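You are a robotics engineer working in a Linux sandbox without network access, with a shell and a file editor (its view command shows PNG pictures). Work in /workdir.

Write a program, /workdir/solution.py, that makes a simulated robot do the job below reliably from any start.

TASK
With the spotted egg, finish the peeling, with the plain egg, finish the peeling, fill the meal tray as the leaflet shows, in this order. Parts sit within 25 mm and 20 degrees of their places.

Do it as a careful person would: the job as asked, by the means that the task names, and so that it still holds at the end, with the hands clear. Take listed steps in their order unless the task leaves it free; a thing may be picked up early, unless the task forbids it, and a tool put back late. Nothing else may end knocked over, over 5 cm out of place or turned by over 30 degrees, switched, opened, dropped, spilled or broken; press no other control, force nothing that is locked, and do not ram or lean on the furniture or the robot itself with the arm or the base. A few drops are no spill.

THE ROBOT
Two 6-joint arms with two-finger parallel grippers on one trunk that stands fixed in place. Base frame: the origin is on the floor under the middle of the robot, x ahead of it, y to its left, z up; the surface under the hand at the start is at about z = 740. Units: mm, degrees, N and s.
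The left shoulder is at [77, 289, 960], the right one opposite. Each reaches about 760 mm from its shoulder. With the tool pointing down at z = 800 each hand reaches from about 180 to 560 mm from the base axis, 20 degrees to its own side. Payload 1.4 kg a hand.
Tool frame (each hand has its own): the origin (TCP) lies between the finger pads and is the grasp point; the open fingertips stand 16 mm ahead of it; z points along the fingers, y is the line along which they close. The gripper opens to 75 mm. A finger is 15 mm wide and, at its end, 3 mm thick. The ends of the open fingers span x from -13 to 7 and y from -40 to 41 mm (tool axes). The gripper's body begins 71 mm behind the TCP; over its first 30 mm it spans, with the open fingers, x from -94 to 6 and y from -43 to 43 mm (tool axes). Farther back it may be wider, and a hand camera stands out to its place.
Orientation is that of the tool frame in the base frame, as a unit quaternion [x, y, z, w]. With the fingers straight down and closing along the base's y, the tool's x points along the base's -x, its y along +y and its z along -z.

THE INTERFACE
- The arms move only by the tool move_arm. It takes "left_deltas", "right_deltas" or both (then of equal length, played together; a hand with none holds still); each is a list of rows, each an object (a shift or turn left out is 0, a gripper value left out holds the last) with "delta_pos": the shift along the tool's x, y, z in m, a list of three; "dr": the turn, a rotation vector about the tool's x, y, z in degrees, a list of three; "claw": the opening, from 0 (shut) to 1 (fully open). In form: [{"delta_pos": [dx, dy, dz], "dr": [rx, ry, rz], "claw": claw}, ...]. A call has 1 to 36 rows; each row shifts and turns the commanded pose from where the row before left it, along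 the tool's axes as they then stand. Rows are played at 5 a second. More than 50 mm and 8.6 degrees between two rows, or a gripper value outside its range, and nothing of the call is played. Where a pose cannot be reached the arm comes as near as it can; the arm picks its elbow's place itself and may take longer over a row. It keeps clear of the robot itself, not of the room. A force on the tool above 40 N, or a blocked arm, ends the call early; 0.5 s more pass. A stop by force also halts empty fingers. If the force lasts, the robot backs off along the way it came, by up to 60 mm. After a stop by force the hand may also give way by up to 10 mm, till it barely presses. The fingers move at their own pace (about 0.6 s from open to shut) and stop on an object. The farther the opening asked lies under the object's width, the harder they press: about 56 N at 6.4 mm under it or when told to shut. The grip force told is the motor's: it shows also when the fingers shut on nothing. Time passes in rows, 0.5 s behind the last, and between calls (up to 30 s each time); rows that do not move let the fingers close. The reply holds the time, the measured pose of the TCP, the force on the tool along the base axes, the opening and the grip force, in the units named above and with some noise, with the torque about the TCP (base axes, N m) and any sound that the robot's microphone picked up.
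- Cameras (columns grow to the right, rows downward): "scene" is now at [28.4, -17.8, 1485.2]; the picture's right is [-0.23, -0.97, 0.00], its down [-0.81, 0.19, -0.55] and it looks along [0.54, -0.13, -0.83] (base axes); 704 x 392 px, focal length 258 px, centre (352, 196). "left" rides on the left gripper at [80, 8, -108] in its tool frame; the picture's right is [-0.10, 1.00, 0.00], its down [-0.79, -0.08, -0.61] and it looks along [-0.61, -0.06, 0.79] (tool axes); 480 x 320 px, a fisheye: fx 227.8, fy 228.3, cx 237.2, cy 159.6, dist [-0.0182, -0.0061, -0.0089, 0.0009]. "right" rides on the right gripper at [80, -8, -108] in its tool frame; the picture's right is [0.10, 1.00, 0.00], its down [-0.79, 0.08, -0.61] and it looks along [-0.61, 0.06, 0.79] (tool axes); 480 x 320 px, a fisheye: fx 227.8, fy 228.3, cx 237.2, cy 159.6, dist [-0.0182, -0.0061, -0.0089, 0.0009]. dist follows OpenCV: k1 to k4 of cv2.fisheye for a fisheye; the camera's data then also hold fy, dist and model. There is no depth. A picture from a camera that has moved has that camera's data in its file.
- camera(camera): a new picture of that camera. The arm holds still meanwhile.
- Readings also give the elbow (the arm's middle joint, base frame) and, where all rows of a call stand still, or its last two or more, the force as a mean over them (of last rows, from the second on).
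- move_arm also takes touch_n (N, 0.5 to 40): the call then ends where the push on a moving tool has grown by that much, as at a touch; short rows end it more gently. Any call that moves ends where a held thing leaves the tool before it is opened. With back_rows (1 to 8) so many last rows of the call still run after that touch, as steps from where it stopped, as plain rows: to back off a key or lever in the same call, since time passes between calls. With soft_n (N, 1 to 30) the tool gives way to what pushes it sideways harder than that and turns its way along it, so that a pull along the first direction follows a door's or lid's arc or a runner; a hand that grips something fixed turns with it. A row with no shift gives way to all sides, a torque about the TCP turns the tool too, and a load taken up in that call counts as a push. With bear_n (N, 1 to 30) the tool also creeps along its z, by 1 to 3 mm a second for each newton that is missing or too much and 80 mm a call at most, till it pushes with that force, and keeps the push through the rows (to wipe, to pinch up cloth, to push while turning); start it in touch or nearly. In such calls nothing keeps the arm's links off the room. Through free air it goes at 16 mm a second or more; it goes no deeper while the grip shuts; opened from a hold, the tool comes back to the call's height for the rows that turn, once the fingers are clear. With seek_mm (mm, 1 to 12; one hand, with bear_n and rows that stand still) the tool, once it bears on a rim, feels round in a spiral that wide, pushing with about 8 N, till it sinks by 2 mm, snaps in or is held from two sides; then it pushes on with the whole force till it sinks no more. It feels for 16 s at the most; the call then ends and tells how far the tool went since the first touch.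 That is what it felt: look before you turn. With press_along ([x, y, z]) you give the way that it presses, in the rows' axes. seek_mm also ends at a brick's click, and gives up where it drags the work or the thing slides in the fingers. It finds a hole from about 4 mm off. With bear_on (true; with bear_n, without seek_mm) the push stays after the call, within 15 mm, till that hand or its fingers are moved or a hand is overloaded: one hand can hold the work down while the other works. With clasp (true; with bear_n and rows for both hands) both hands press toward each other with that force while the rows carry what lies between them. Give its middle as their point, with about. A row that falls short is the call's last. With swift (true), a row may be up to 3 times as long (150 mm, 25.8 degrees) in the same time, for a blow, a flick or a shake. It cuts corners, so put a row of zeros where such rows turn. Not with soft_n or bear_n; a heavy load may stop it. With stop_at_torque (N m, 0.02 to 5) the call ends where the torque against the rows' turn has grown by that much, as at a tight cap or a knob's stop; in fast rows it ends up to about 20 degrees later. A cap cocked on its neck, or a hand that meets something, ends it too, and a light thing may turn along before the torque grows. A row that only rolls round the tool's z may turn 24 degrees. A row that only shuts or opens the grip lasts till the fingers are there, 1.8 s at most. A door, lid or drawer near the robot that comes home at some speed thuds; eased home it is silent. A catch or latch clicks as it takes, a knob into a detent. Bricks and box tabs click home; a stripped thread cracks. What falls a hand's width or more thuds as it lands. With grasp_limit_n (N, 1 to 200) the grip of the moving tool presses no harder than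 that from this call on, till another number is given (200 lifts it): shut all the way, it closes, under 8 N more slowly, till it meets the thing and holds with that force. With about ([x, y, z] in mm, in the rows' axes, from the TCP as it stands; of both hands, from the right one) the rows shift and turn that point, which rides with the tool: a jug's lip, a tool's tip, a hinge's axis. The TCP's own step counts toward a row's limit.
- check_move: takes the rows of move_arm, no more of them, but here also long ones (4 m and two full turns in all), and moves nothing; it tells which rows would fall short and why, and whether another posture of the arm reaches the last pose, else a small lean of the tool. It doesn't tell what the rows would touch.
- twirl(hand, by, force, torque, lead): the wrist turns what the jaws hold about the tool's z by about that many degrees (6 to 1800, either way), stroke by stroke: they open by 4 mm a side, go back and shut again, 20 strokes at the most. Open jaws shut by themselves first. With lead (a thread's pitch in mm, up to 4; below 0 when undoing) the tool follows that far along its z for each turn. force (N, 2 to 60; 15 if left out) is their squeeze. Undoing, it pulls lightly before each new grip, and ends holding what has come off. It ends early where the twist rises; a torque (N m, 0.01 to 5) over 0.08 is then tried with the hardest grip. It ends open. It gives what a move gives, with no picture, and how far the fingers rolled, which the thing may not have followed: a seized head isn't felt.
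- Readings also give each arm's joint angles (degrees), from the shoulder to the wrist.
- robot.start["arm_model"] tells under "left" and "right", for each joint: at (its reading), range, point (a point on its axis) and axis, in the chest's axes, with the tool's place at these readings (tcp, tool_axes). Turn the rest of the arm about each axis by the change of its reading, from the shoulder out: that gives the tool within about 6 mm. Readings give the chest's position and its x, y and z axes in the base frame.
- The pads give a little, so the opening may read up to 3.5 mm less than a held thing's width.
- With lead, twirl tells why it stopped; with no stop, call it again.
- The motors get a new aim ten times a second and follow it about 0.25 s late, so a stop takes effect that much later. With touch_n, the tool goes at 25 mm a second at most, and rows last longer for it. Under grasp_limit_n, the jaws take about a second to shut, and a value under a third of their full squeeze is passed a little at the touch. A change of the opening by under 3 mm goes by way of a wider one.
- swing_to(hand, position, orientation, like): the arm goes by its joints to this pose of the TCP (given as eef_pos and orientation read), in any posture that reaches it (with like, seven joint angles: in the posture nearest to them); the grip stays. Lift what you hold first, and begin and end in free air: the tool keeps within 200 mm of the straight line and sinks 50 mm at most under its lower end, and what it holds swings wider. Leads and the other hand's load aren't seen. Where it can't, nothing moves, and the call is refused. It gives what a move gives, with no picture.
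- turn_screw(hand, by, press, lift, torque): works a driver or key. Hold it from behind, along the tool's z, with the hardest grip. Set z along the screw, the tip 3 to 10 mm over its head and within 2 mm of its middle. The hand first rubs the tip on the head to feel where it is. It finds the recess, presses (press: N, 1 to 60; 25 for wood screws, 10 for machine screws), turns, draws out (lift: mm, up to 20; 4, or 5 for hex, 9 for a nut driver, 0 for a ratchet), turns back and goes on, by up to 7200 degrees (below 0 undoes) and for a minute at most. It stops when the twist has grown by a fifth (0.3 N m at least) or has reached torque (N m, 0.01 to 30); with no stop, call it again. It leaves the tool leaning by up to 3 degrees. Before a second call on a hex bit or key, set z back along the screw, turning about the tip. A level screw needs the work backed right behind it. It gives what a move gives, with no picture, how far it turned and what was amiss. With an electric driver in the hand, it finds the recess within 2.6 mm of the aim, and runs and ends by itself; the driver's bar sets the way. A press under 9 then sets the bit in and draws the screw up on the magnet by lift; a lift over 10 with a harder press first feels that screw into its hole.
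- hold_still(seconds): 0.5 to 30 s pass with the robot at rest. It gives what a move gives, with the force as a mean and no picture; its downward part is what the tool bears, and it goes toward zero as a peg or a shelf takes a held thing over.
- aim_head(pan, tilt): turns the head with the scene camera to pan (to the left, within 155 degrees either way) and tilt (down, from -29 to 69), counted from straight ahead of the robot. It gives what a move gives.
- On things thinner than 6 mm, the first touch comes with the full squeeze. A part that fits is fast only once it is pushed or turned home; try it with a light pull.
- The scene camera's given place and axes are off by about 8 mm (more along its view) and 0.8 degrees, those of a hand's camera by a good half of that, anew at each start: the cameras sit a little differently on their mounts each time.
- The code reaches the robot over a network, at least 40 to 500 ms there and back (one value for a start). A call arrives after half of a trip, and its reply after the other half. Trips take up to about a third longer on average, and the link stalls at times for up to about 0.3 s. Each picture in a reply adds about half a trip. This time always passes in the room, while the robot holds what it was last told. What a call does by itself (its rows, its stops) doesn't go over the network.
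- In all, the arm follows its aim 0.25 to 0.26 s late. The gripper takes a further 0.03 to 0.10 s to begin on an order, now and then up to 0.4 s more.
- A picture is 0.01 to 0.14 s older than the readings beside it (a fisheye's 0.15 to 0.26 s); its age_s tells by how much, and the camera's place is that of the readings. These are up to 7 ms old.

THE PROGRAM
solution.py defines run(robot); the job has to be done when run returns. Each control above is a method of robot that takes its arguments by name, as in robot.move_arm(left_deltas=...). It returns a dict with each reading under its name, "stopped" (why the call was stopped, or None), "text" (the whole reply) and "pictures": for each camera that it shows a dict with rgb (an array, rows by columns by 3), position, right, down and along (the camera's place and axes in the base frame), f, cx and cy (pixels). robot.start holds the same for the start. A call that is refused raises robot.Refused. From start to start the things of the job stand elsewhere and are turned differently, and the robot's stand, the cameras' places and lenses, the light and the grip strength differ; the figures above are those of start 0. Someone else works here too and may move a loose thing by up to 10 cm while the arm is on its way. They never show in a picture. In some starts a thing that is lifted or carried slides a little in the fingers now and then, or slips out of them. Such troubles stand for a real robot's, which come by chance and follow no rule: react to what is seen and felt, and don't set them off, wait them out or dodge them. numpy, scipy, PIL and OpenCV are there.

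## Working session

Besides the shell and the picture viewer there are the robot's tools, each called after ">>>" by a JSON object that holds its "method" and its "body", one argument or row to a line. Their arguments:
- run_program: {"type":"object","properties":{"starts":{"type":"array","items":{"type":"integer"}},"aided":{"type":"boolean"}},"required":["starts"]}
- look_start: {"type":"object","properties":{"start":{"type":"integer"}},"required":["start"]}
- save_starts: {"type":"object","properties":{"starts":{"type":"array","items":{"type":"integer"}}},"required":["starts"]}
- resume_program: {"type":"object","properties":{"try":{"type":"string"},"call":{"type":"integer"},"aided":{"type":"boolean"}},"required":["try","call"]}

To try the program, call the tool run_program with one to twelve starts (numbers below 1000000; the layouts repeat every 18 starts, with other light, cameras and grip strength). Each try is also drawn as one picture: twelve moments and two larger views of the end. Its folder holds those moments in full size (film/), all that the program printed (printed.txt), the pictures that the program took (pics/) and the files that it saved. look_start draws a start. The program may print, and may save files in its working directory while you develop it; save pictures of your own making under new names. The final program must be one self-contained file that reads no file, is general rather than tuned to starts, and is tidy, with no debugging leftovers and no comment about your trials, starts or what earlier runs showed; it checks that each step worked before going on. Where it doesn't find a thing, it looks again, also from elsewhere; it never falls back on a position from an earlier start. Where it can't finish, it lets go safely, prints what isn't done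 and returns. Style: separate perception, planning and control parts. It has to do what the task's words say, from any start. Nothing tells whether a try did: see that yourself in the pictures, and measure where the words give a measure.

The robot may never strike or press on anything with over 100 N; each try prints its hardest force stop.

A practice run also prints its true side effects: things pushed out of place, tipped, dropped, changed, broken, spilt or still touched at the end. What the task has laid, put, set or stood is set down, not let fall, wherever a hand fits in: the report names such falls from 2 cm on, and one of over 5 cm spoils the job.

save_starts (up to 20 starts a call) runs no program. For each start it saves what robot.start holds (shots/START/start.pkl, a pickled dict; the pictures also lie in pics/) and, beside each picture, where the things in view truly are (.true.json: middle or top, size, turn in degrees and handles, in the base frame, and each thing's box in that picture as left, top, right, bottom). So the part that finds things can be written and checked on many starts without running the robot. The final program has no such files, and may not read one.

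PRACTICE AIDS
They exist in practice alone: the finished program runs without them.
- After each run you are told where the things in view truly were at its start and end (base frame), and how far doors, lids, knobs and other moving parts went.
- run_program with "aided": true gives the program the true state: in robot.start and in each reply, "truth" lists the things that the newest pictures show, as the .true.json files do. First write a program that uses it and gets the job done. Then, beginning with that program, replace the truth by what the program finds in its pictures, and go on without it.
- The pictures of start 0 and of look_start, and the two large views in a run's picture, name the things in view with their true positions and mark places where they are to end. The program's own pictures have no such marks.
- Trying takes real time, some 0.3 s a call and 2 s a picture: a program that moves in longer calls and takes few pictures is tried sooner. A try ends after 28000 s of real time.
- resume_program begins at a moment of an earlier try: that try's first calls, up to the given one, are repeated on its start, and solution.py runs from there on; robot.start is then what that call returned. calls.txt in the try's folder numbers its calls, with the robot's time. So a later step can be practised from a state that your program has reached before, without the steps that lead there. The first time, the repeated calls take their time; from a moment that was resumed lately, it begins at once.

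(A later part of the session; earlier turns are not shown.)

```bash
cd /workdir && wc -l src/*.py && cat src/a_geometry.py
```

```text
  321 src/a_geometry.py
  578 src/b_perception.py
  438 src/c_planning.py
  131 src/d_control.py
 1468 total
"""Peel two eggs in their dish, then fill the meal tray as its leaflet shows.

Units are mm, degrees, N and s. A pose is a 4 x 4 matrix in the base frame;
most functions also take stacks of poses.
"""
from dataclasses import dataclass, replace
from functools import cached_property

import cv2
import numpy as np
from scipy.ndimage import map_coordinates
from scipy.optimize import least_squares, linear_sum_assignment
from scipy.spatial.transform import Rotation

# ======================================================================
# Geometry
# ======================================================================

X, Y, Z = np.eye(3)


def turn(axis, degrees):
    """Pose that turns about an axis through the origin."""
    vector = np.asarray(degrees, float)[..., None] * axis
    T = np.zeros(vector.shape[:-1] + (4, 4))
    R = Rotation.from_rotvec(vector.reshape(-1, 3), degrees=True).as_matrix()
    T[..., :3, :3] = R.reshape(vector.shape[:-1] + (3, 3))
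    T[..., 3, 3] = 1
    return T


def shift(offset):
    """Pose that only shifts."""
    offset = np.asarray(offset, float)
    T = np.tile(np.eye(4), offset.shape[:-1] + (1, 1))
    T[..., :3, 3] = offset
    return T


def at(T):
    """Position of a pose."""
    return T[..., :3, 3]


def attitude(T):
    """The pose without its position."""
    return shift(-at(T)) @ T


def inverse(T):
    return np.linalg.inv(T)


def transform(T, points):
    return points @ np.swapaxes(T[..., :3, :3], -1, -2) + at(T)[..., None, :]


def nudged(T, step):
    """The pose shifted by step[:3] and turned about its own origin by step[3:] (base axes)."""
    return shift(at(T) + step[..., :3]) @ turn(step[..., 3:], 1.0) @ attitude(T)


def step_between(A, B):
    """The step for which nudged(A, step) is B."""
    rotation = Rotation.from_matrix(B[:3, :3] @ A[:3, :3].T).as_rotvec(degrees=True)
    return np.r_[at(B) - at(A), rotation]


def yaw_of(T):
    return np.degrees(np.arctan2(T[..., 1, 0], T[..., 0, 0]))


def level(position, yaw):
    """Pose of a thing that lies level."""
    return shift(position) @ turn(Z, yaw)


def wrap(angle, period=360.0):
    return (angle + period / 2) % period - period / 2


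def norm(vectors):
    return np.linalg.norm(vectors, axis=-1)


def unit(vectors):
    return vectors / (norm(vectors)[..., None] + 1e-9)


def dot(a, b):
    return np.sum(a * b, axis=-1)


def ramp(value, zero, one):
    return np.clip((value - zero) / (one - zero), 0, 1)


def combinations(*values):
    """All combinations of the values, as one flat array for each."""
    return [grid.ravel() for grid in np.meshgrid(*values, indexing='ij')]


def tool_attitude(closing, lean=0.0, tilt=0.0):
    """Fingers down and closing along the yaw `closing`; `lean` tips the hand about that
    line toward its camera, and `tilt` takes that line out of the level."""
    return turn(Z, np.asarray(closing) - 90) @ turn(X, tilt) @ turn(Y, 180 - np.asarray(lean))


# ---------------------------------------------------------------- the arms

SIDE = {'left': 1, 'right': -1}
UPPER_ARM, FOREARM, WRIST_LINK, SHOULDER_OFFSET = 264.0, 252.24, 74.0, 20.0
FOREARM_KINK = 13.76
WRIST_IN_TOOL = np.array([-44.0, 0.0, -166.3])
JOINT_LIMITS = np.array([[-140, 140], [-88, 118], [2, 175], [-88, 88], [-88, 88], [-118, 118]], float)
FULL_OPENING = 75.0
FINGERTIP = 16.0


def arm_base(hand):
    return np.array([60.0, 300.0 * SIDE[hand], 960.0])


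def azimuth(hand, position):
    offset = position - arm_base(hand)
    return np.degrees(np.arctan2(offset[..., 1], offset[..., 0]))


def joints(hand, T):
    """Joint angles for a tool pose, and the length that the stretched arm would have to spare."""
    wrist = transform(T, WRIST_IN_TOOL[None])[..., 0, :] - arm_base(hand)
    swing = np.arctan2(wrist[..., 1], wrist[..., 0])
    out = np.stack([np.cos(swing), np.sin(swing), 0 * swing], -1)
    x, z = T[..., :3, 0], T[..., :3, 2]
    pitch = np.arctan2(dot(z, out), -z[..., 2])
    r = dot(wrist, out) - WRIST_LINK * np.sin(pitch) - SHOULDER_OFFSET
    h = wrist[..., 2] + WRIST_LINK * np.cos(pitch)
    d = np.hypot(r, h)

    def corner(a, b, opposite):
        return np.degrees(np.arccos(np.clip((a * a + b * b - opposite ** 2) / (2 * a * b), -1, 1)))

    shoulder = np.degrees(np.arctan2(r, h)) - corner(UPPER_ARM, d, FOREARM)
    elbow = 180 - corner(UPPER_ARM, FOREARM, d) + FOREARM_KINK
    sideways = np.arcsin(np.clip(dot(z, np.cross(Z, out)), -1, 1))
    unrolled = -np.cos(pitch)[..., None] * out - np.sin(pitch)[..., None] * Z
    roll = np.arctan2(dot(x, np.cross(z, unrolled)), dot(x, unrolled))
    q = np.stack([np.degrees(swing), shoulder, elbow, 180 - np.degrees(pitch) - shoulder - elbow,
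                  np.degrees(sideways), np.degrees(roll)], -1)
    return q, UPPER_ARM + FOREARM - d


def tool_pose(hand, q):
    """The tool pose for joint angles."""
    swing, shoulder, elbow, wrist, sideways, roll = np.moveaxis(q, -1, 0)
    return (shift(arm_base(hand)) @ turn(Z, swing) @ shift(SHOULDER_OFFSET * X)
            @ turn(Y, shoulder) @ shift(UPPER_ARM * Z)
            @ turn(Y, elbow - FOREARM_KINK) @ shift(FOREARM * Z)
            @ turn(Y, wrist + FOREARM_KINK) @ shift(WRIST_LINK * Z)
            @ turn(X, -sideways) @ turn(Z, roll) @ shift(-WRIST_IN_TOOL))


def reach_margin(hand, T):
    """How far a tool pose lies inside the arm's reach: the least of mm and degrees to spare."""
    q, spare = joints(hand, T)
    return np.minimum(spare, np.minimum(q - JOINT_LIMITS[:, 0], JOINT_LIMITS[:, 1] - q).min(-1))


# ---------------------------------------------------------------- the things

TABLE_Z = 740.0


def rounded_rectangle(length, width, radius, z):
    angle = np.radians(np.repeat([0, 90, 180, 270], 7) + np.tile(np.linspace(0, 90, 7), 4))
    corners = np.repeat([[1, 1], [-1, 1], [-1, -1], [1, -1]], 7, 0) * [length / 2 - radius, width / 2 - radius]
    return np.c_[corners + radius * np.c_[np.cos(angle), np.sin(angle)], np.full(len(angle), z)]


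def revolved(xs, radii):
    """Points on a body that is round about its x axis."""
    angle = np.radians(np.arange(0, 360, 12))
    return np.vstack([np.c_[np.full(len(angle), x), r * np.cos(angle), r * np.sin(angle)]
                      for x, r in zip(xs, radii)])


def ovoid(size, taper=0.0):
    angle = np.radians(np.linspace(4, 176, 21))
    return revolved(np.cos(angle), np.sin(angle) * (1 - taper * np.cos(angle))) * np.array(size) / 2


@dataclass(frozen=True, eq=False)
class Kind:
    """A sort of thing. Its frame is at its middle, with x along its length."""
    name: str
    size: tuple
    corner: float           # radius of its corners, seen from above
    edge: float             # radius of its upper and lower edges
    period: float           # turn about the vertical after which it looks the same; 0 if round
    outline: np.ndarray     # points whose silhouette has the kind's colour

    @property
    def half(self):
        return np.array(self.size, float) / 2


EGG_TAPER = 0.12
EGG = Kind('egg', (56.5, 44, 44), 22, 22, 360, ovoid((56, 43.4, 43.4), EGG_TAPER))
ROLL = Kind('roll', (118, 37, 35), 17.5, 17.5, 180,
            revolved([-59, -55, -48, 48, 55, 59], [8, 14.5, 18, 18, 14.5, 8]) * [1, 1.02, 0.98])
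TEMPEH = Kind('tempeh', (68, 44, 19), 4, 2, 180,
              np.vstack([rounded_rectangle(68 - cut, 44 - cut, 4, z)
                         for cut, z in ((4, -9.5), (0, -7), (0, 7), (4, 9.5))]))
TUB = Kind('tub', (48, 48, 29), 24, 1, 0, rounded_rectangle(34, 34, 17, 14.5))
TANGERINE = Kind('tangerine', (52, 52, 46), 26, 23, 0, ovoid((52, 52, 46)))
DISH = Kind('dish', (210, 180, 30), 36, 0, 180,
            np.vstack([rounded_rectangle(210, 180, 36, 15), rounded_rectangle(186, 156, 25, -15)]))
PLATTER = Kind('platter', (200, 300, 14), 22, 0, 180, rounded_rectangle(200, 300, 22, 7))
TRAY = Kind('tray', (280, 216, 26), 18, 0, 360, rounded_rectangle(280, 216, 18, 13))

# The hollows of each vessel: floor thickness, how far the walls slope in, corner radius,
# and for each hollow its middle x, middle y, length and width at the rim.
HOLLOWS = {DISH: (3.0, 12.0, 33.0, [(0, 0, 204, 174)]),
           PLATTER: (4.0, 4.0, 19.0, [(0, 0, 194, 294)]),
           TRAY: (1.5, 4.0, 15.0, [(-73.4, 55.7, 110.2, 80.5), (22.5, 55.7, 62.4, 80.5), (95.8, 55.7, 66.3, 80.5),
                                   (-54.4, -45.7, 148.2, 101.7), (78.8, -45.7, 99.7, 101.7)])}

# The leaflet's frame is at the middle of its lower edge, with x pointing behind it.
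LEAFLET_WIDTH, LEAFLET_LENGTH, LEAFLET_LEAN = 420.0, 297.0, 27.0

# What the leaflet shows, in its order: thing, kind, x, y and yaw in the tray's frame.
MEAL = (('spotted egg', EGG, -98.0, 55.7, 90.0), ('plain egg', EGG, -48.8, 55.7, 90.0),
        ('first roll', ROLL, -54.4, -22.7, 0.0), ('second roll', ROLL, -54.4, -68.7, 0.0),
        ('tempeh', TEMPEH, 78.8, -45.7, 0.0), ('tub', TUB, 22.5, 55.7, 0.0),
        ('tangerine', TANGERINE, 95.8, 55.7, 0.0))

# An egg's x points to its pointed end and its z to the patch that is already peeled.
# The shell that is left lies in these directions: on both flanks, opposite the patch, on the blunt end.
SHELL_PIECES = np.array([Y, -Y, -Z, -X])

# The edge of that shell: degrees round from the patch, and degrees from the pointed end.
SHELL_EDGE = np.array([[-180, 52], [-92, 43], [-55, 48], [-42, 58], [-30, 72], [-38, 103], [-20, 113], [-4, 121],
                       [18, 106], [35, 102], [38, 64], [78, 53], [180, 52]], float)


def on_egg(around, from_tip):
    """Points on an egg (its own frame) and its normals there."""
    around, from_tip = np.radians(around), np.radians(from_tip)
    sphere = np.stack([np.cos(from_tip), np.sin(from_tip) * np.sin(around), np.sin(from_tip) * np.cos(around)], -1)
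    return sphere * EGG.half * (1 - EGG_TAPER * sphere[:, :1] * [0, 1, 1]), unit(sphere / EGG.half)


def is_bare(points):
    """Which points on an egg (its own frame) had no shell to begin with."""
    around = np.degrees(np.arctan2(points[:, 1], points[:, 2]))
    from_tip = np.degrees(np.arccos(np.clip(points[:, 0] / EGG.half[0], -1, 1)))
    return from_tip < np.interp(around, np.sort(SHELL_EDGE[:, 0]), SHELL_EDGE[:, 1])


def prism_distance(points, half, corner, edge=0.0):
    """Signed distance to a box with rounded upright corners and rounded upper and lower edges."""
    dx, dy = abs(points[..., 0]) - half[0] + corner, abs(points[..., 1]) - half[1] + corner
    side = np.hypot(dx.clip(0), dy.clip(0)) + np.minimum(np.maximum(dx, dy), 0) - corner + edge
    dz = abs(points[..., 2]) - half[2] + edge
    return np.hypot(side.clip(0), dz.clip(0)) + np.minimum(np.maximum(side, dz), 0) - edge


def hollow_distance(kind, points, floor=True):
    """Signed distance to the free space inside a vessel (its own frame), which is open upward."""
    thickness, slope, corner, hollows = HOLLOWS[kind]
    inset = slope * ramp(points[..., 2], kind.half[2], thickness - kind.half[2])
    middle_z = thickness - kind.half[2] + 500 if floor else 0
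    return np.min([prism_distance(points - [x, y, middle_z], (length / 2 - inset, width / 2 - inset, 500), corner - inset)
                   for x, y, length, width in hollows], 0)


@dataclass(eq=False)
class Thing:
    name: str
    kind: Kind
    pose: np.ndarray = None

    def distance(self, points, floor=True):
        """Signed distance from points to the thing's surface; of a vessel, with or without its floor."""
        local = transform(inverse(self.pose), points)
        outside = prism_distance(local, self.kind.half, self.kind.corner, self.kind.edge)
        if self.kind in HOLLOWS:
            near = outside < 40
            outside[near] = np.maximum(outside[near], -hollow_distance(self.kind, local[near], floor))
        return outside

    def covers(self, position, margin=0.0):
        """Whether a position lies over or under the thing."""
        local = transform(inverse(self.pose), position[None])[0] * [1, 1, 0]
        return prism_distance(local, (*self.kind.half[:2], 500), self.kind.corner) < margin


class Table:
    """What stands on the table, as last seen."""

    def __init__(self):
        self.dish, self.tray, self.platter = (Thing(kind.name, kind) for kind in (DISH, TRAY, PLATTER))
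        self.foods = [Thing(name, kind) for name, kind, *_ in MEAL]
        self.leaflet = None

    @property
    def vessels(self):
        return [vessel for vessel in (self.dish, self.tray, self.platter) if vessel.pose is not None]

    @property
    def things(self):
        return self.vessels + [food for food in self.foods if food.pose is not None]

    @property
    def eggs(self):
        return [food for food in self.foods if food.kind is EGG]

    def at_rest(self, kind, position):
        """The position with the height that a thing of this kind has when it lies there."""
        floors = [HOLLOWS[v.kind][0] for v in self.vessels if kind not in HOLLOWS and v.covers(position)]
        return np.r_[position[:2], TABLE_Z + max(floors, default=0) + kind.half[2]]
```

```bash
cd /workdir && cat src/b_perception.py
```

```text
# ======================================================================
# Perception
# ======================================================================

TABLE_TINT = np.array([-0.20, 0.21])    # log(red / green), log(blue / green) where steel is neutral
WORK_AREA = np.array([[200.0, -680.0], [920.0, 520.0]])


def camera_pose(picture):
    u, _, vt = np.linalg.svd(np.array([picture['right'], picture['down'], picture['along']], float).T)
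    T = shift(picture['position'])
    T[:3, :3] = u @ vt
    return T


def sample(image, pixels):
    """Values of an image at pixel places; zero outside it."""
    return map_coordinates(np.asarray(image, np.float32), [pixels[..., 1], pixels[..., 0]], order=1, cval=0)


class View:
    """One picture with its camera's model and its colours."""

    def __init__(self, picture, pose, tint=TABLE_TINT):
        self.rgb = np.asarray(picture['rgb'])[..., :3]
        self.pose = pose
        self.focal = np.array([picture['f'], picture.get('fy', picture['f'])], float)
        self.centre = np.array([picture['cx'], picture['cy']], float)
        self.fisheye = np.array(picture['dist'], float) if picture.get('model') == 'fisheye' else None
        smooth = cv2.GaussianBlur(self.rgb.astype(np.float32), (0, 0), 0.6)
        self.brightness = smooth.max(-1)
        self.log_brightness = np.log(self.brightness + 6)
        logs = np.log(smooth + 6)
        ratios = logs[..., [0, 2]] - logs[..., [1]]
        self.tint = self._table_tint(ratios, tint)
        self.red, self.blue = np.moveaxis(ratios - self.tint + TABLE_TINT, -1, 0)
        black = (self.brightness < 12) | ((self.brightness < 50) & (np.hypot(self.red, self.blue) < 0.14))
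        self.seen = cv2.dilate(black.astype(np.uint8), np.ones((3, 3))) == 0

    def _table_tint(self, ratios, fallback):
        """The table's colour in this picture, which gives the white balance."""
        rows, columns = (grid.astype(int) for grid in combinations(*(np.arange(0, n, 4) for n in ratios.shape[:2])))
        pixels = np.c_[columns, rows]
        ground = self.on_plane(pixels, TABLE_Z)[:, :2]
        usable = ((ground > WORK_AREA[0]) & (ground < WORK_AREA[1])).all(1) & (self.brightness[rows, columns] > 40)
        colours = ratios[rows, columns][usable]
        blueness = colours[:, 1] - colours[:, 0]
        blueness[colours[:, 1] < -0.04] = 0
        if np.sum(blueness > 0.18) < 120:
            return fallback
        return np.median(colours[blueness > np.percentile(blueness[blueness > 0.18], 80) - 0.06], 0)

    def _distort(self, angle):
        return 1 + np.polyval(np.r_[self.fisheye[::-1], 0], angle ** 2)

    def project(self, points):
        local = (points - at(self.pose)) @ self.pose[:3, :3]
        if self.fisheye is None:
            return local[..., :2] / np.maximum(local[..., 2:], 1e-3) * self.focal + self.centre
        angle = np.minimum(np.arctan2(norm(local[..., :2]), local[..., 2]), 1.5)
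        return unit(local[..., :2]) * (angle * self._distort(angle))[..., None] * self.focal + self.centre

    def rays(self, pixels):
        plane = (pixels - self.centre) / self.focal
        if self.fisheye is None:
            local = unit(np.concatenate([plane, np.ones_like(plane[..., :1])], -1))
        else:
            angle = norm(plane)
            for _ in range(6):
                angle = norm(plane) / self._distort(angle)
            local = np.concatenate([unit(plane) * np.sin(angle)[..., None], np.cos(angle)[..., None]], -1)
        return local @ self.pose[:3, :3].T

    def along_to_plane(self, directions, z):
        return at(self.pose) + directions * (z - at(self.pose)[2]) / np.minimum(directions[..., 2:], -1e-3)

    def on_plane(self, pixels, z):
        return self.along_to_plane(self.rays(pixels), z)

    def hide(self, points, margin=2):
        """Mark what lies behind a convex body as not seen."""
        mask = np.zeros(self.seen.shape, np.uint8)
        cv2.fillPoly(mask, [np.round(self.project(silhouette(self, points)[0])).astype(np.int32)], 1)
        self.seen = self.seen & (cv2.dilate(mask, np.ones((2 * margin + 1,) * 2)) == 0)

    @cached_property
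    def orange(self):
        """Egg shell, tempeh and tangerine, with spots and glints filled in."""
        orange = (ramp(self.red - self.blue, 0.2, 0.55) * ramp(self.red, 0.02, 0.16)
                  * ramp(self.red + self.blue, 0.5, 0.3))
        return cv2.morphologyEx(orange, cv2.MORPH_CLOSE, np.ones((3, 3))) if self.fisheye is not None else orange

    @cached_property
    def pale(self):
        """Egg white, the inside of loose shell, steel and paper."""
        return ramp(self.red, -0.3, -0.08) * ramp(self.blue, 0.14, 0.06) * (1 - self.orange)

    def colour_of(self, kind):
        """How well each pixel's colour suits a kind, from 0 to 1."""
        red, blue = self.red, self.blue
        if kind is TRAY:
            return ramp(np.hypot(red, blue), 0.27, 0.05)
        if kind is PLATTER:
            return ramp(np.hypot(red - 0.07, blue + 0.13), 0.27, 0.05)
        if kind is DISH:
            return ramp(red + blue, -0.05, -0.45) * ramp(red - blue, 0.2, 0.05)
        if kind is ROLL:
            return ramp(red + blue, -0.08, -0.5) * ramp(red, 0.14, 0.02) * ramp(red - blue, -0.05, 0.15)
        if kind is TUB:
            return ramp(red + blue, 0.08, 0.7)
        if kind is EGG:
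            return self.orange + 0.5 * self.pale
        return self.orange


# ---------------------------------------------------------------- outlines

def silhouette(view, points, spacing=3.0):
    """Evenly spaced points on the silhouette of a convex body, and its direction there."""
    offsets = points - at(view.pose)
    ahead = unit(unit(offsets).mean(0))
    across = unit(np.cross(ahead, np.eye(3)[np.argmin(abs(ahead))]))
    flat = np.c_[offsets @ across, offsets @ np.cross(ahead, across)] / np.maximum(offsets @ ahead, 1.0)[:, None]
    hull = cv2.convexHull((flat * 1000).astype(np.float32), returnPoints=False)[:, 0]
    return along_loop(points[hull], spacing)


def along_loop(corners, spacing):
    loop = np.vstack([corners, corners[:1]])
    run = np.r_[0, np.cumsum(norm(np.diff(loop, axis=0)))]
    stations = np.linspace(0, run[-1], max(24, int(run[-1] / spacing)), endpoint=False)

    def point(where):
        return np.stack([np.interp(where % run[-1], run, column) for column in loop.T], -1)

    return point(stations), unit(point(stations + 1.5) - point(stations - 1.5))


def image_normals(view, points, directions, inside):
    """Pixels of points on an edge, and the unit normals there that lead away from `inside`."""
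    pixels = view.project(points)
    tangents = unit(view.project(points + directions) - pixels)
    normals = np.c_[tangents[:, 1], -tangents[:, 0]]
    away = pixels - view.project(points + 2 * unit(inside - points))
    return pixels, normals * np.where(dot(normals, away) < 0, -1, 1)[:, None]


def find_steps(image, seen, pixels, normals, reach, least, either_way=False):
    """Along each normal, the place where the image falls most steeply; and which places count."""
    offsets = np.arange(-reach - 2.5, reach + 2.6, 0.5)
    line = pixels[:, None] + normals[:, None] * offsets[:, None]
    kernel = np.array([1, 2, 2, 2, 0, -2, -2, -2, -1]) / 7
    window = np.lib.stride_tricks.sliding_window_view
    fall = window(sample(image, line), len(kernel), axis=1) @ kernel
    fall = abs(fall) if either_way else fall
    fall[~window(sample(seen, line) > 0.99, len(kernel), axis=1).all(-1)] = np.nan
    offsets = offsets[4:-4]
    peak = np.nan_to_num(fall * (1 - 0.3 * (offsets / reach) ** 2)).argmax(1).clip(1, len(offsets) - 2)
    before, top, after = (fall[np.arange(len(pixels)), peak + k] for k in (-1, 0, 1))
    found = (top > least) & (top > 0.95 * before) & (top > 0.95 * after)
    fine = np.nan_to_num(0.25 * (before - after) / np.minimum(before - 2 * top + after, -1e-6)).clip(-0.5, 0.5)
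    return pixels + normals * (offsets[peak] + fine)[:, None], found


def tray_seams(pose):
    """Points, directions and middles of the edges of the tray's compartments."""
    _, _, corner, hollows = HOLLOWS[TRAY]
    for x, y, length, width in hollows:
        loop = transform(pose, rounded_rectangle(length, width, corner, TRAY.half[2]) + [x, y, 0])
        yield (*along_loop(loop, 8.0), loop.mean(0))


def in_sight(view, pixels, normals):
    return np.minimum(sample(view.seen, pixels - 3 * normals), sample(view.seen, pixels + 3 * normals)) > 0.99


def outline_edges(view, kind, pose, reach):
    """Points on a thing's outline, the picture's edges near them, the normals there,
    which edges were found, and which should be there."""
    body = transform(pose, kind.outline)
    points, directions = silhouette(view, body, max(2.5, kind.size[0] / 55))
    pixels, normals = image_normals(view, points, directions, body.mean(0))
    visible = in_sight(view, pixels, normals)
    if kind is not EGG:
        edges, found = find_steps(view.colour_of(kind), view.seen, pixels, normals, reach, 0.15)
        return points, edges, normals, found, visible
    edges, found = find_steps(view.orange, view.seen, pixels, normals, reach, 0.3)
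    bare = is_bare(transform(inverse(pose), points))
    white_edges, white_found = find_steps(view.red, view.seen, pixels, normals, min(reach, 3), 0.1)
    edges[bare], found[bare] = white_edges[bare], white_found[bare]
    return points, edges, normals, found, visible


def inner_edges(view, kind, pose, reach):
    """Like outline_edges, for the edges within the outline: the tray's seams and the edge of an egg's shell."""
    if kind is TRAY and reach <= 4:
        for points, directions, middle in tray_seams(pose):
            pixels, normals = image_normals(view, points, directions, middle)
            edges, found = find_steps(view.log_brightness, view.seen, pixels, normals, reach, 0.06, True)
            yield points[found], edges[found], normals[found]
    if kind is EGG:
        corners = SHELL_EDGE * [0.7, 1]
        run = np.r_[0, np.cumsum(norm(np.diff(corners, axis=0)))]
        around, from_tip = (np.interp(np.arange(0, run[-1], 6), run, column) for column in SHELL_EDGE.T)
        points, outward = on_egg(around, from_tip)
        points, outward = transform(pose, points), transform(attitude(pose), outward)
        directions = unit(np.gradient(points, axis=0))
        pixels, normals = image_normals(view, points, directions, points + np.cross(outward, directions))
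        edges, found = find_steps(view.orange, view.seen, pixels, normals, reach, 0.3, True)
        found &= dot(outward, unit(at(view.pose) - points)) > 0.45
        yield points[found], edges[found], normals[found]


@dataclass
class Fit:
    pose: np.ndarray
    agreeing: float     # share of the visible outline that lies on an edge
    visible: float      # share of the outline that is visible


def fit_outline(view, kind, guess, spread, reaches=(7, 4, 2.5, 2)):
    """Move a guessed pose until the kind's outline lies on the picture's edges.
    `spread` holds the likely errors of the guess: three shifts and three turns."""
    step = np.zeros(6)
    firmness = np.diag(1 / np.square(spread, dtype=float))
    for reach in reaches:
        pose = nudged(guess, step)
        points, edges, normals, found, visible = outline_edges(view, kind, pose, reach)
        parts = [(points[found], edges[found], normals[found]), *inner_edges(view, kind, pose, reach)]
        points, edges, normals = (np.vstack(column) for column in zip(*parts))
        local = transform(inverse(pose), points)
        softness = max(0.6, reach / 4)
        for _ in range(5):
            trials = nudged(guess, step + np.vstack([np.zeros(6), 0.05 * np.eye(6)]))
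            misses = dot(view.project(transform(trials, local)) - edges, normals)
            slopes = (misses[1:] - misses[0]) / 0.05
            weighted = slopes * min(0.4, 12 / (len(points) + 1)) / (softness ** 2 + misses[0] ** 2)
            step = step - np.linalg.solve(weighted @ slopes.T + firmness, weighted @ misses[0] + firmness @ step)
    agreeing = np.sum(abs(misses[0, :found.sum()]) < 1.3)
    return Fit(nudged(guess, step), min(1.0, agreeing / max(visible.sum(), 1)), visible.mean())


# ---------------------------------------------------------------- searching

def ground_grid(middle, reach, cell):
    """Points on a level grid about `middle`; rows run along x and columns along y."""
    xs, ys = (np.arange(-int(r / cell), int(r / cell) + 1) * cell for r in np.broadcast_to(reach, 2))
    return middle + np.stack(np.meshgrid(xs, ys, [0], indexing='ij'), -1)[:, :, 0]


def footprint(view, body, grid):
    """Mask of the grid points that a convex body covers in the picture."""
    cell = grid[1, 0, 0] - grid[0, 0, 0]
    shadow = (view.along_to_plane(unit(body - at(view.pose)), grid[0, 0, 2]) - grid[0, 0])[:, 1::-1] / cell
    mask = np.zeros(grid.shape[:2], np.uint8)
    cv2.fillConvexPoly(mask, cv2.convexHull(np.round(shadow.clip(-999, 999) * 16).astype(np.int32)), 1, shift=4)
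    return mask


def correlate(image, template):
    return cv2.filter2D(image.astype(np.float32), -1, template.astype(np.float32), borderType=cv2.BORDER_CONSTANT)


def behind_leaflet(view, leaflet, points):
    """Which points the leaflet, with its printed foods, hides from the camera."""
    face = inverse(leaflet @ turn(Y, LEAFLET_LEAN))
    points, camera = transform(face, points), at(face @ view.pose)
    share = camera[0] / np.minimum(camera[0] - points[..., :1], -1e-6)
    crossing = camera + share * (points - camera)
    return (points[..., 0] > 0) & (abs(crossing[..., 1]) < LEAFLET_WIDTH / 2 + 10) & (crossing[..., 2] < LEAFLET_LENGTH + 10)


def search(view, kind, middle, reach, leaflet=None, most=4):
    """Level poses within `reach` of `middle` whose silhouette has the kind's colour, best first."""
    cell = (5.0 if kind in HOLLOWS else 2.5) * (1 if view.fisheye is not None else 1.3)
    radius = 1.25 * np.hypot(*kind.half[:2]) + 18
    grid = ground_grid(middle, np.add(reach, radius), cell)
    pixels = view.project(grid)
    seen = sample(view.seen, pixels)
    if leaflet is not None:
        seen *= ~behind_leaflet(view, leaflet, grid)
    colour = sample(view.colour_of(kind), pixels) * seen
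    patch = ground_grid(middle, radius, cell)
    yaws = np.arange(0, min(kind.period, 180), {ROLL: 10, TEMPEH: 15, EGG: 30}.get(kind, 6)) if kind.period else [0]
    scores = []
    for yaw in yaws:
        inside = footprint(view, transform(level(middle, yaw), kind.outline), patch)
        ring = cv2.dilate(inside, np.ones((7, 7))) - cv2.dilate(inside, np.ones((3, 3)))
        scores.append(correlate(2 * colour - seen, inside / inside.sum())
                      - 0.7 * correlate(ramp(colour, 0.5, 1), ring / ring.sum()))
    best = np.where((abs(grid - middle)[..., :2] <= reach).all(-1), np.max(scores, 0), -1)
    hits = []
    while len(hits) < most and best.max() > 0.05:
        spot = np.unravel_index(best.argmax(), best.shape)
< truncated lines 296-304 >
... steepness = np.hypot(*np.gradient(view.log_brightness))
    floors = ground_grid(np.zeros(3), TRAY.half[:2], 4.0).reshape(-1, 3)
    floors = floors[hollow_distance(TRAY, floors + 100 * Z) < -16]

    def roughness(candidate):
        pixels = view.project(transform(candidate, floors))
        return dot(sample(steepness, pixels), sample(view.seen, pixels)) / (sample(view.seen, pixels).sum() + 1)

    return min((pose, pose @ turn(Z, 180)), key=roughness)


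def leaflet_points(across, up):
    """Points on the leaflet's face (its own frame) from shares of its half width and its length."""
    lean = np.radians(LEAFLET_LEAN)
    up = np.asarray(up) * LEAFLET_LENGTH
    return np.c_[up * np.sin(lean), np.asarray(across) * LEAFLET_WIDTH / 2, up * np.cos(lean)]


def find_leaflet(view):
    """Pose of the leaflet: a pale board with the blue table before it and beside its foot."""
    face = leaflet_points(*combinations(np.linspace(-0.96, 0.96, 9), [0.03, 0.15, 0.4, 0.9]))
    around = np.vstack([leaflet_points(np.linspace(-1, 1, 16), np.zeros(16)) - 14 * X,
                        leaflet_points(*combinations([-1.05, 1.05], [0.02, 0.06, 0.1, 0.15, 0.2]))])
    blue = cv2.GaussianBlur(ramp(view.blue - view.red, 0.12, 0.3), (0, 0), 1)
    paper = cv2.GaussianBlur(view.pale * ramp(view.brightness / np.percentile(view.brightness, 97), 0.4, 0.9), (0, 0), 1)
    best, span, count = np.array([780.0, -80.0, 0.0]), np.array([180.0, 450.0, 30.0]), (19, 31, 11)
    for _ in range(3):
        x, y, yaw = combinations(*(np.linspace(b - s, b + s, n) for b, s, n in zip(best, span, count)))
        poses = level(np.c_[x, y, np.full(len(x), TABLE_Z)], yaw)
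        score = (sample(paper - blue, view.project(transform(poses, face))).mean(1)
                 + sample(blue, view.project(transform(poses, around))).mean(1))
        best, span, count = np.c_[x, y, yaw][score.argmax()], 3 * span / count, (9, 9, 9)
    return poses[score.argmax()] if score.max() > 0.9 else None


# ---------------------------------------------------------------- eggs and their shell

EGG_POINTS, EGG_NORMALS = on_egg(np.arange(300) * 137.508, np.degrees(np.arccos(np.linspace(-1, 1, 302)[1:-1])))
EGG_BARE = is_bare(EGG_POINTS)


def egg_pixels(view, poses):
    """Pixels of an egg's surface points, and how squarely each faces the camera."""
    points = transform(poses, EGG_POINTS)
    return view.project(points), dot(transform(attitude(poses), EGG_NORMALS), unit(at(view.pose) - points)).clip(0)


def egg_matches(view, poses, offsets):
    """How well an egg's brown and white match the picture, for each pose and each offset in pixels.
    Brown counts most, since loose shell and steel look like the white."""
    evidence = np.stack([2 * view.orange - 1, 1.2 * view.pale - 1 + 0.2 * view.orange]) * view.seen
    evidence = np.pad(evidence, ((0, 0), (1, 1), (1, 1))).astype(np.float32)
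    pixels, facing = egg_pixels(view, poses)
    pixels = np.round(pixels).astype(int) + 1
    layer, size = EGG_BARE.astype(int), np.array(evidence.shape[:0:-1])
    scores = []
    for offset in offsets:
        places = (pixels + offset).clip(0, size - 1)
        scores.append(dot(evidence[layer, places[..., 1], places[..., 0]], facing) / facing.sum(-1))
    return np.stack(scores, -1)


def fit_egg(view, position, expected, spread):
    """Fit of an egg that lies near a position; in doubt, the nearest to the expected attitude."""
    yaw, roll = combinations(np.arange(0, 360, 15), np.arange(0, 360, 20))
    poses = shift(position) @ turn(Z, yaw) @ turn(X, roll)
    pixel_size = norm(position - at(view.pose)) / view.focal[0]
    offsets = np.round(np.stack(combinations(*[np.arange(-12, 12.1, 3)] * 2), -1) / pixel_size).astype(int)
    matches = egg_matches(view, poses, offsets)

    def likely(poses):
        return 0.012 * np.sum(poses[..., :3, :3] * expected[:3, :3], (-1, -2))

    scores, fits = matches.max(1) + likely(poses), []
    for _ in range(3):
        best = scores.argmax()
        middle = view.on_plane(view.project(position) + offsets[matches[best].argmax()], position[2])
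        fits.append(fit_outline(view, EGG, shift(middle) @ attitude(poses[best]), spread, (5, 3, 2)))
        scores[(abs(wrap(yaw - yaw[best])) < 25) & (abs(wrap(roll - roll[best])) < 45)] = -9
    return max(fits, key=lambda fit: egg_matches(view, fit.pose, [0])[0] + 0.2 * fit.agreeing + likely(fit.pose))


def spottiness(view, pose):
    """Share of an egg's shell that is dark spots."""
    red = np.log(cv2.GaussianBlur(view.rgb[..., 0].astype(np.float32), (0, 0), 0.6) + 6)
    dips = cv2.morphologyEx(red, cv2.MORPH_BLACKHAT, cv2.getStructuringElement(cv2.MORPH_ELLIPSE, (9, 9)))
    pixels, facing = egg_pixels(view, pose @ turn(X, np.array([-6, 0, 6])))
    shell = (facing * sample(view.seen, pixels) > 0.5) & ~EGG_BARE
    return np.sum(sample(dips, pixels)[shell] > 0.2) / max(shell.sum(), 1)


def loose_shell(view, table):
    """Middles of the loose shell pieces that can be seen in the dish."""
    cell, radius = 1.5, 17.0
    grid = ground_grid(np.r_[at(table.dish.pose)[:2], TABLE_Z + HOLLOWS[DISH][0] + 3], 130, cell)
    pixels = view.project(grid)
    free = (sample(view.seen, pixels) > 0.99) & (hollow_distance(DISH, transform(
        inverse(table.dish.pose), grid * [1, 1, 0] + (TABLE_Z + DISH.size[2]) * Z)) < -3)
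    for egg in table.eggs:
        if egg.pose is not None:
            free &= footprint(view, transform(egg.pose, 1.1 * EGG.outline), grid) == 0
    shell = cv2.morphologyEx((sample(view.pale, pixels) > 0.75).astype(np.uint8), cv2.MORPH_CLOSE, np.ones((5, 5))) * free
    shell = cv2.morphologyEx(shell, cv2.MORPH_OPEN, np.ones((3, 3))).astype(np.float32)
    disc = cv2.getStructuringElement(cv2.MORPH_ELLIPSE, (2 * int(radius / cell) + 1,) * 2)
    bare_floor = correlate(free & (shell == 0), disc / disc.sum())
    pieces = []
    while True:
        covered = correlate(shell, disc / disc.sum())
        spot = np.unravel_index((covered - 0.5 * bare_floor).argmax(), covered.shape)
        if covered[spot] < 0.15:
            return pieces
        pieces.append(grid[spot])
        shell[norm(grid - grid[spot]) < radius + 8] = 0


# ---------------------------------------------------------------- the hand in its own camera

# Corners of an open finger's silhouette near its tip (tool frame): apex, inner edge, outer edge.
FINGER_EDGES = np.array([[10.7, 36.25, 20.0], [-11.0, 37.0, 4.0], [5.0, 46.9, -11.1]])


def mount_error(view, tool):
    """The step (base axes) from the camera's given pose to its true one, judged by where the
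    open fingers appear; None if they can't be made out."""
    share = np.linspace(0.33, 1, 12)[:, None]
    lines = [(apex + share * (end - apex), np.tile(unit(end - apex), (12, 1)), apex + share * (other - apex))
             for apex, inner, outer in (transform(tool, FINGER_EDGES * [1, side, 1]) for side in (1, -1))
             for end, other in ((inner, outer), (outer, inner))]
    points, directions, inside = (np.vstack(column) for column in zip(*lines))
    normals = image_normals(view, points, directions, inside)[1]
    darkness = -np.log(view.brightness + 10)
    shifts = np.stack(combinations(*[np.arange(-15, 15.1, 1.5)] * 2, np.arange(-24, 24.1, 4)), -1)
    shifts = shifts @ view.pose[:3, :3].T
    pixels = view.project(points - shifts[:, None])
    contrast = sample(darkness, pixels - 1.5 * normals) - sample(darkness, pixels + 2 * normals)
    step = np.r_[shifts[contrast.clip(-0.3, 0.3).sum(1).argmax()], 0, 0, 0]

    def finger_pixels(trial):
        return view.project(transform(view.pose @ inverse(nudged(view.pose, trial)), points))

    for reach in (2.5, 1.5):
        edges, found = find_steps(-view.brightness, np.ones_like(darkness), finger_pixels(step), normals, reach, 4)
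        fit = least_squares(lambda trial: np.r_[dot(finger_pixels(trial) - edges, normals)[found], trial[3:] / 0.4],
                            step, loss='cauchy', f_scale=0.5)
        step = fit.x
    return step if np.sum(abs(fit.fun[:-3]) < 0.6) > 0.7 * len(points) else None


def hide_hand(view, tool, opening):
    """Mark what the hand's own fingers and body cover."""
    finger = np.array([[8, -0.8, 17], [8, 3, 17], [-8, -0.5, 12], [-70, 0, -36], [8, 0, -60], [8, 30, -52],
                       [8, 33, -62]]) + opening / 2 * Y
    for side in (1, -1):
        view.hide(transform(tool, finger * [1, side, 1]))
    view.hide(transform(tool, np.stack(combinations([-94, 9], [-46, 46], [-110, -57]), -1)))



# ---------------------------------------------------------------- keeping track of the table

def share_in_view(view, thing):
    return sample(view.seen, view.project(silhouette(view, transform(thing.pose, thing.kind.outline))[0])).mean()


def is_plausible(view, kind, fit):
    """Whether a fit has the kind's outline and colour."""
    middle = kind.outline.mean(0)
    shrunk = transform(fit.pose, middle + (kind.outline - middle) * (0.93 if kind in HOLLOWS else 0.6))
    pixels = view.project(silhouette(view, shrunk)[0])
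    seen = sample(view.seen, pixels)
    coloured = dot(sample(view.colour_of(kind), pixels), seen) > 0.5 * seen.sum()
    return (coloured and fit.visible > 0.3 and fit.agreeing > (0.5 if kind is EGG else 0.62)
            and (kind is not EGG or egg_matches(view, fit.pose, [0])[0] > 0.15))


def turned_like(pose, kind, earlier):
    """Of a level pose and the same turned half round, the one nearer to an earlier pose."""
    flip = earlier is not None and kind.period > 0 and dot(pose[:3, 0], earlier[:3, 0]) < 0
    return pose @ turn(Z, 180) if flip else pose


def fit_close_up(view, table, thing, guess, doubt):
    """Fit of a thing in a hand's picture, from a guess; `doubt` is that of the view's height and tilt."""
    kind = thing.kind
    if kind is EGG:
        return fit_egg(view, table.at_rest(kind, at(guess)), thing.pose, (5, 5, doubt[0], 4, 4, 10))
    guess = level(table.at_rest(kind, at(guess)), yaw_of(turned_like(guess, kind, thing.pose)))
    tilt = doubt[1] if kind in HOLLOWS else 0.1
    return fit_outline(view, kind, guess, (15, 15, doubt[0], tilt, tilt, 8 if kind.period else 0.1),
                       (20, 12, 7, 4, 2.5, 2) if kind in HOLLOWS else (12, 7, 4, 2.5, 2))


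def find_close_up(view, table, thing, doubt, reach):
    """Fit of a thing where it last was or, failing that, within reach of there; None if there is none."""
    def acceptable(fit):
        taken = any(other is not thing and other.pose is not None and thing.kind not in HOLLOWS
                    and other.distance(at(fit.pose)[None])[0] < 0 for other in table.foods)
        return is_plausible(view, thing.kind, fit) and not taken

    def quality(fit):
        return fit.agreeing + 0.3 * fit.visible

    fits = list(filter(acceptable, [fit_close_up(view, table, thing, thing.pose, doubt)]))
    if reach and not (fits and fits[0].agreeing > (0.7 if thing.kind is EGG else 0.8)):
        hits = search(view, thing.kind, at(thing.pose), reach, table.leaflet, 1 if thing.kind in HOLLOWS else 3)
        fits += filter(acceptable, (fit_close_up(view, table, thing, pose, doubt) for _, pose in hits))
    return max(fits, key=quality, default=None)


def levelling_step(table, thing, pose, tool):
    """The rise and the tilt of the tool that would show a thing, seen at `pose`, level and at rest."""
    position = table.at_rest(thing.kind, at(pose))
    level_pose = level(position, yaw_of(pose)) if thing.kind in HOLLOWS else shift(position) @ attitude(pose)
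    return step_between(tool, level_pose @ inverse(pose) @ tool) * [0, 0, 1, 1, 1, 0]


def note_pose(table, thing, pose):
    position = table.at_rest(thing.kind, at(pose))
    thing.pose = shift(position) @ attitude(pose) if thing.kind is EGG else level(position, yaw_of(pose))


def tell_eggs_apart(view, table):
    """Give the eggs, both in view, each other's pose if the plain one has the more spots."""
    spotted, plain = table.eggs
    if spottiness(view, plain.pose) > spottiness(view, spotted.pose) + 0.015:
        spotted.pose, plain.pose = plain.pose, spotted.pose


def colour_misfit(view, kind, pose):
    """How far the colour at a pose lies from that of the kind, for the kinds that are all orange."""
    typical = {EGG: -0.48, TEMPEH: -0.63, TANGERINE: -0.9}
    pixels = view.project(transform(pose, 0.5 * kind.outline))
    return abs(np.median(sample(view.blue, pixels)) - typical[kind]) if kind in typical else 0.0


def find_alike(view, table, things):
    """Rough poses for things of one colour anywhere on the table, as far as they can be seen."""
    middle, reach = WORK_AREA.mean(0), np.ptp(WORK_AREA, axis=0) / 2
    places, costs = [], {}
    for kind in dict.fromkeys(thing.kind for thing in things):
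        for score, pose in search(view, kind, np.r_[middle, TABLE_Z + kind.half[2]], reach, table.leaflet, len(things) + 2):
            position = view.on_plane(view.project(at(pose)), table.at_rest(kind, at(pose))[2])
            fit = fit_outline(view, kind, shift(position) @ attitude(pose), (8, 8, 0.1, 0.1, 0.1, 8), (4, 2.5, 2))
            if score + fit.agreeing < 0.9:
                continue
            place = next((k for k, other in enumerate(places) if norm(other - position) < 25), len(places))
            if place == len(places):
                places.append(position)
            costs[kind, place] = (colour_misfit(view, kind, fit.pose) - score - 0.5 * fit.agreeing, fit.pose)
    matrix = np.full((len(things), len(places) + len(things)), 0.5)
    for row, thing in enumerate(things):
        expected = table.dish.pose if thing.pose is None and thing.kind is EGG else thing.pose
        for place, position in enumerate(places):
            strayed = 0.5 if expected is None else ramp(norm((position - at(expected))[:2]), 0, 200)
            matrix[row, place] = costs.get((thing.kind, place), [9])[0] + 0.8 * strayed
    return {things[row]: costs[things[row].kind, place][1]
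            for row, place in zip(*linear_sum_assignment(matrix)) if place < len(places)}


def survey(view, table, held=None):
    """Update the table from a picture of the scene camera, and return the things that it shows.
    A pose known from close up is kept unless the thing has clearly moved."""
    if table.leaflet is None:
        table.leaflet = find_leaflet(view)
    foods = [food for food in table.foods if food is not held]
    shown = []
    for group in ([table.dish], [table.tray], [table.platter], *([food for food in foods if food.kind in kinds]
                  for kinds in ((ROLL,), (TUB,), (EGG, TEMPEH, TANGERINE)))):
        for thing, pose in find_alike(view, table, group).items():
            shown.append(thing)
            if thing.pose is None and thing.kind is TRAY:
                pose = tray_direction(view, pose)
            if thing.pose is None or norm((at(pose) - at(thing.pose))[:2]) > 35:
                note_pose(table, thing, turned_like(pose, thing.kind, thing.pose))
    return shown
```

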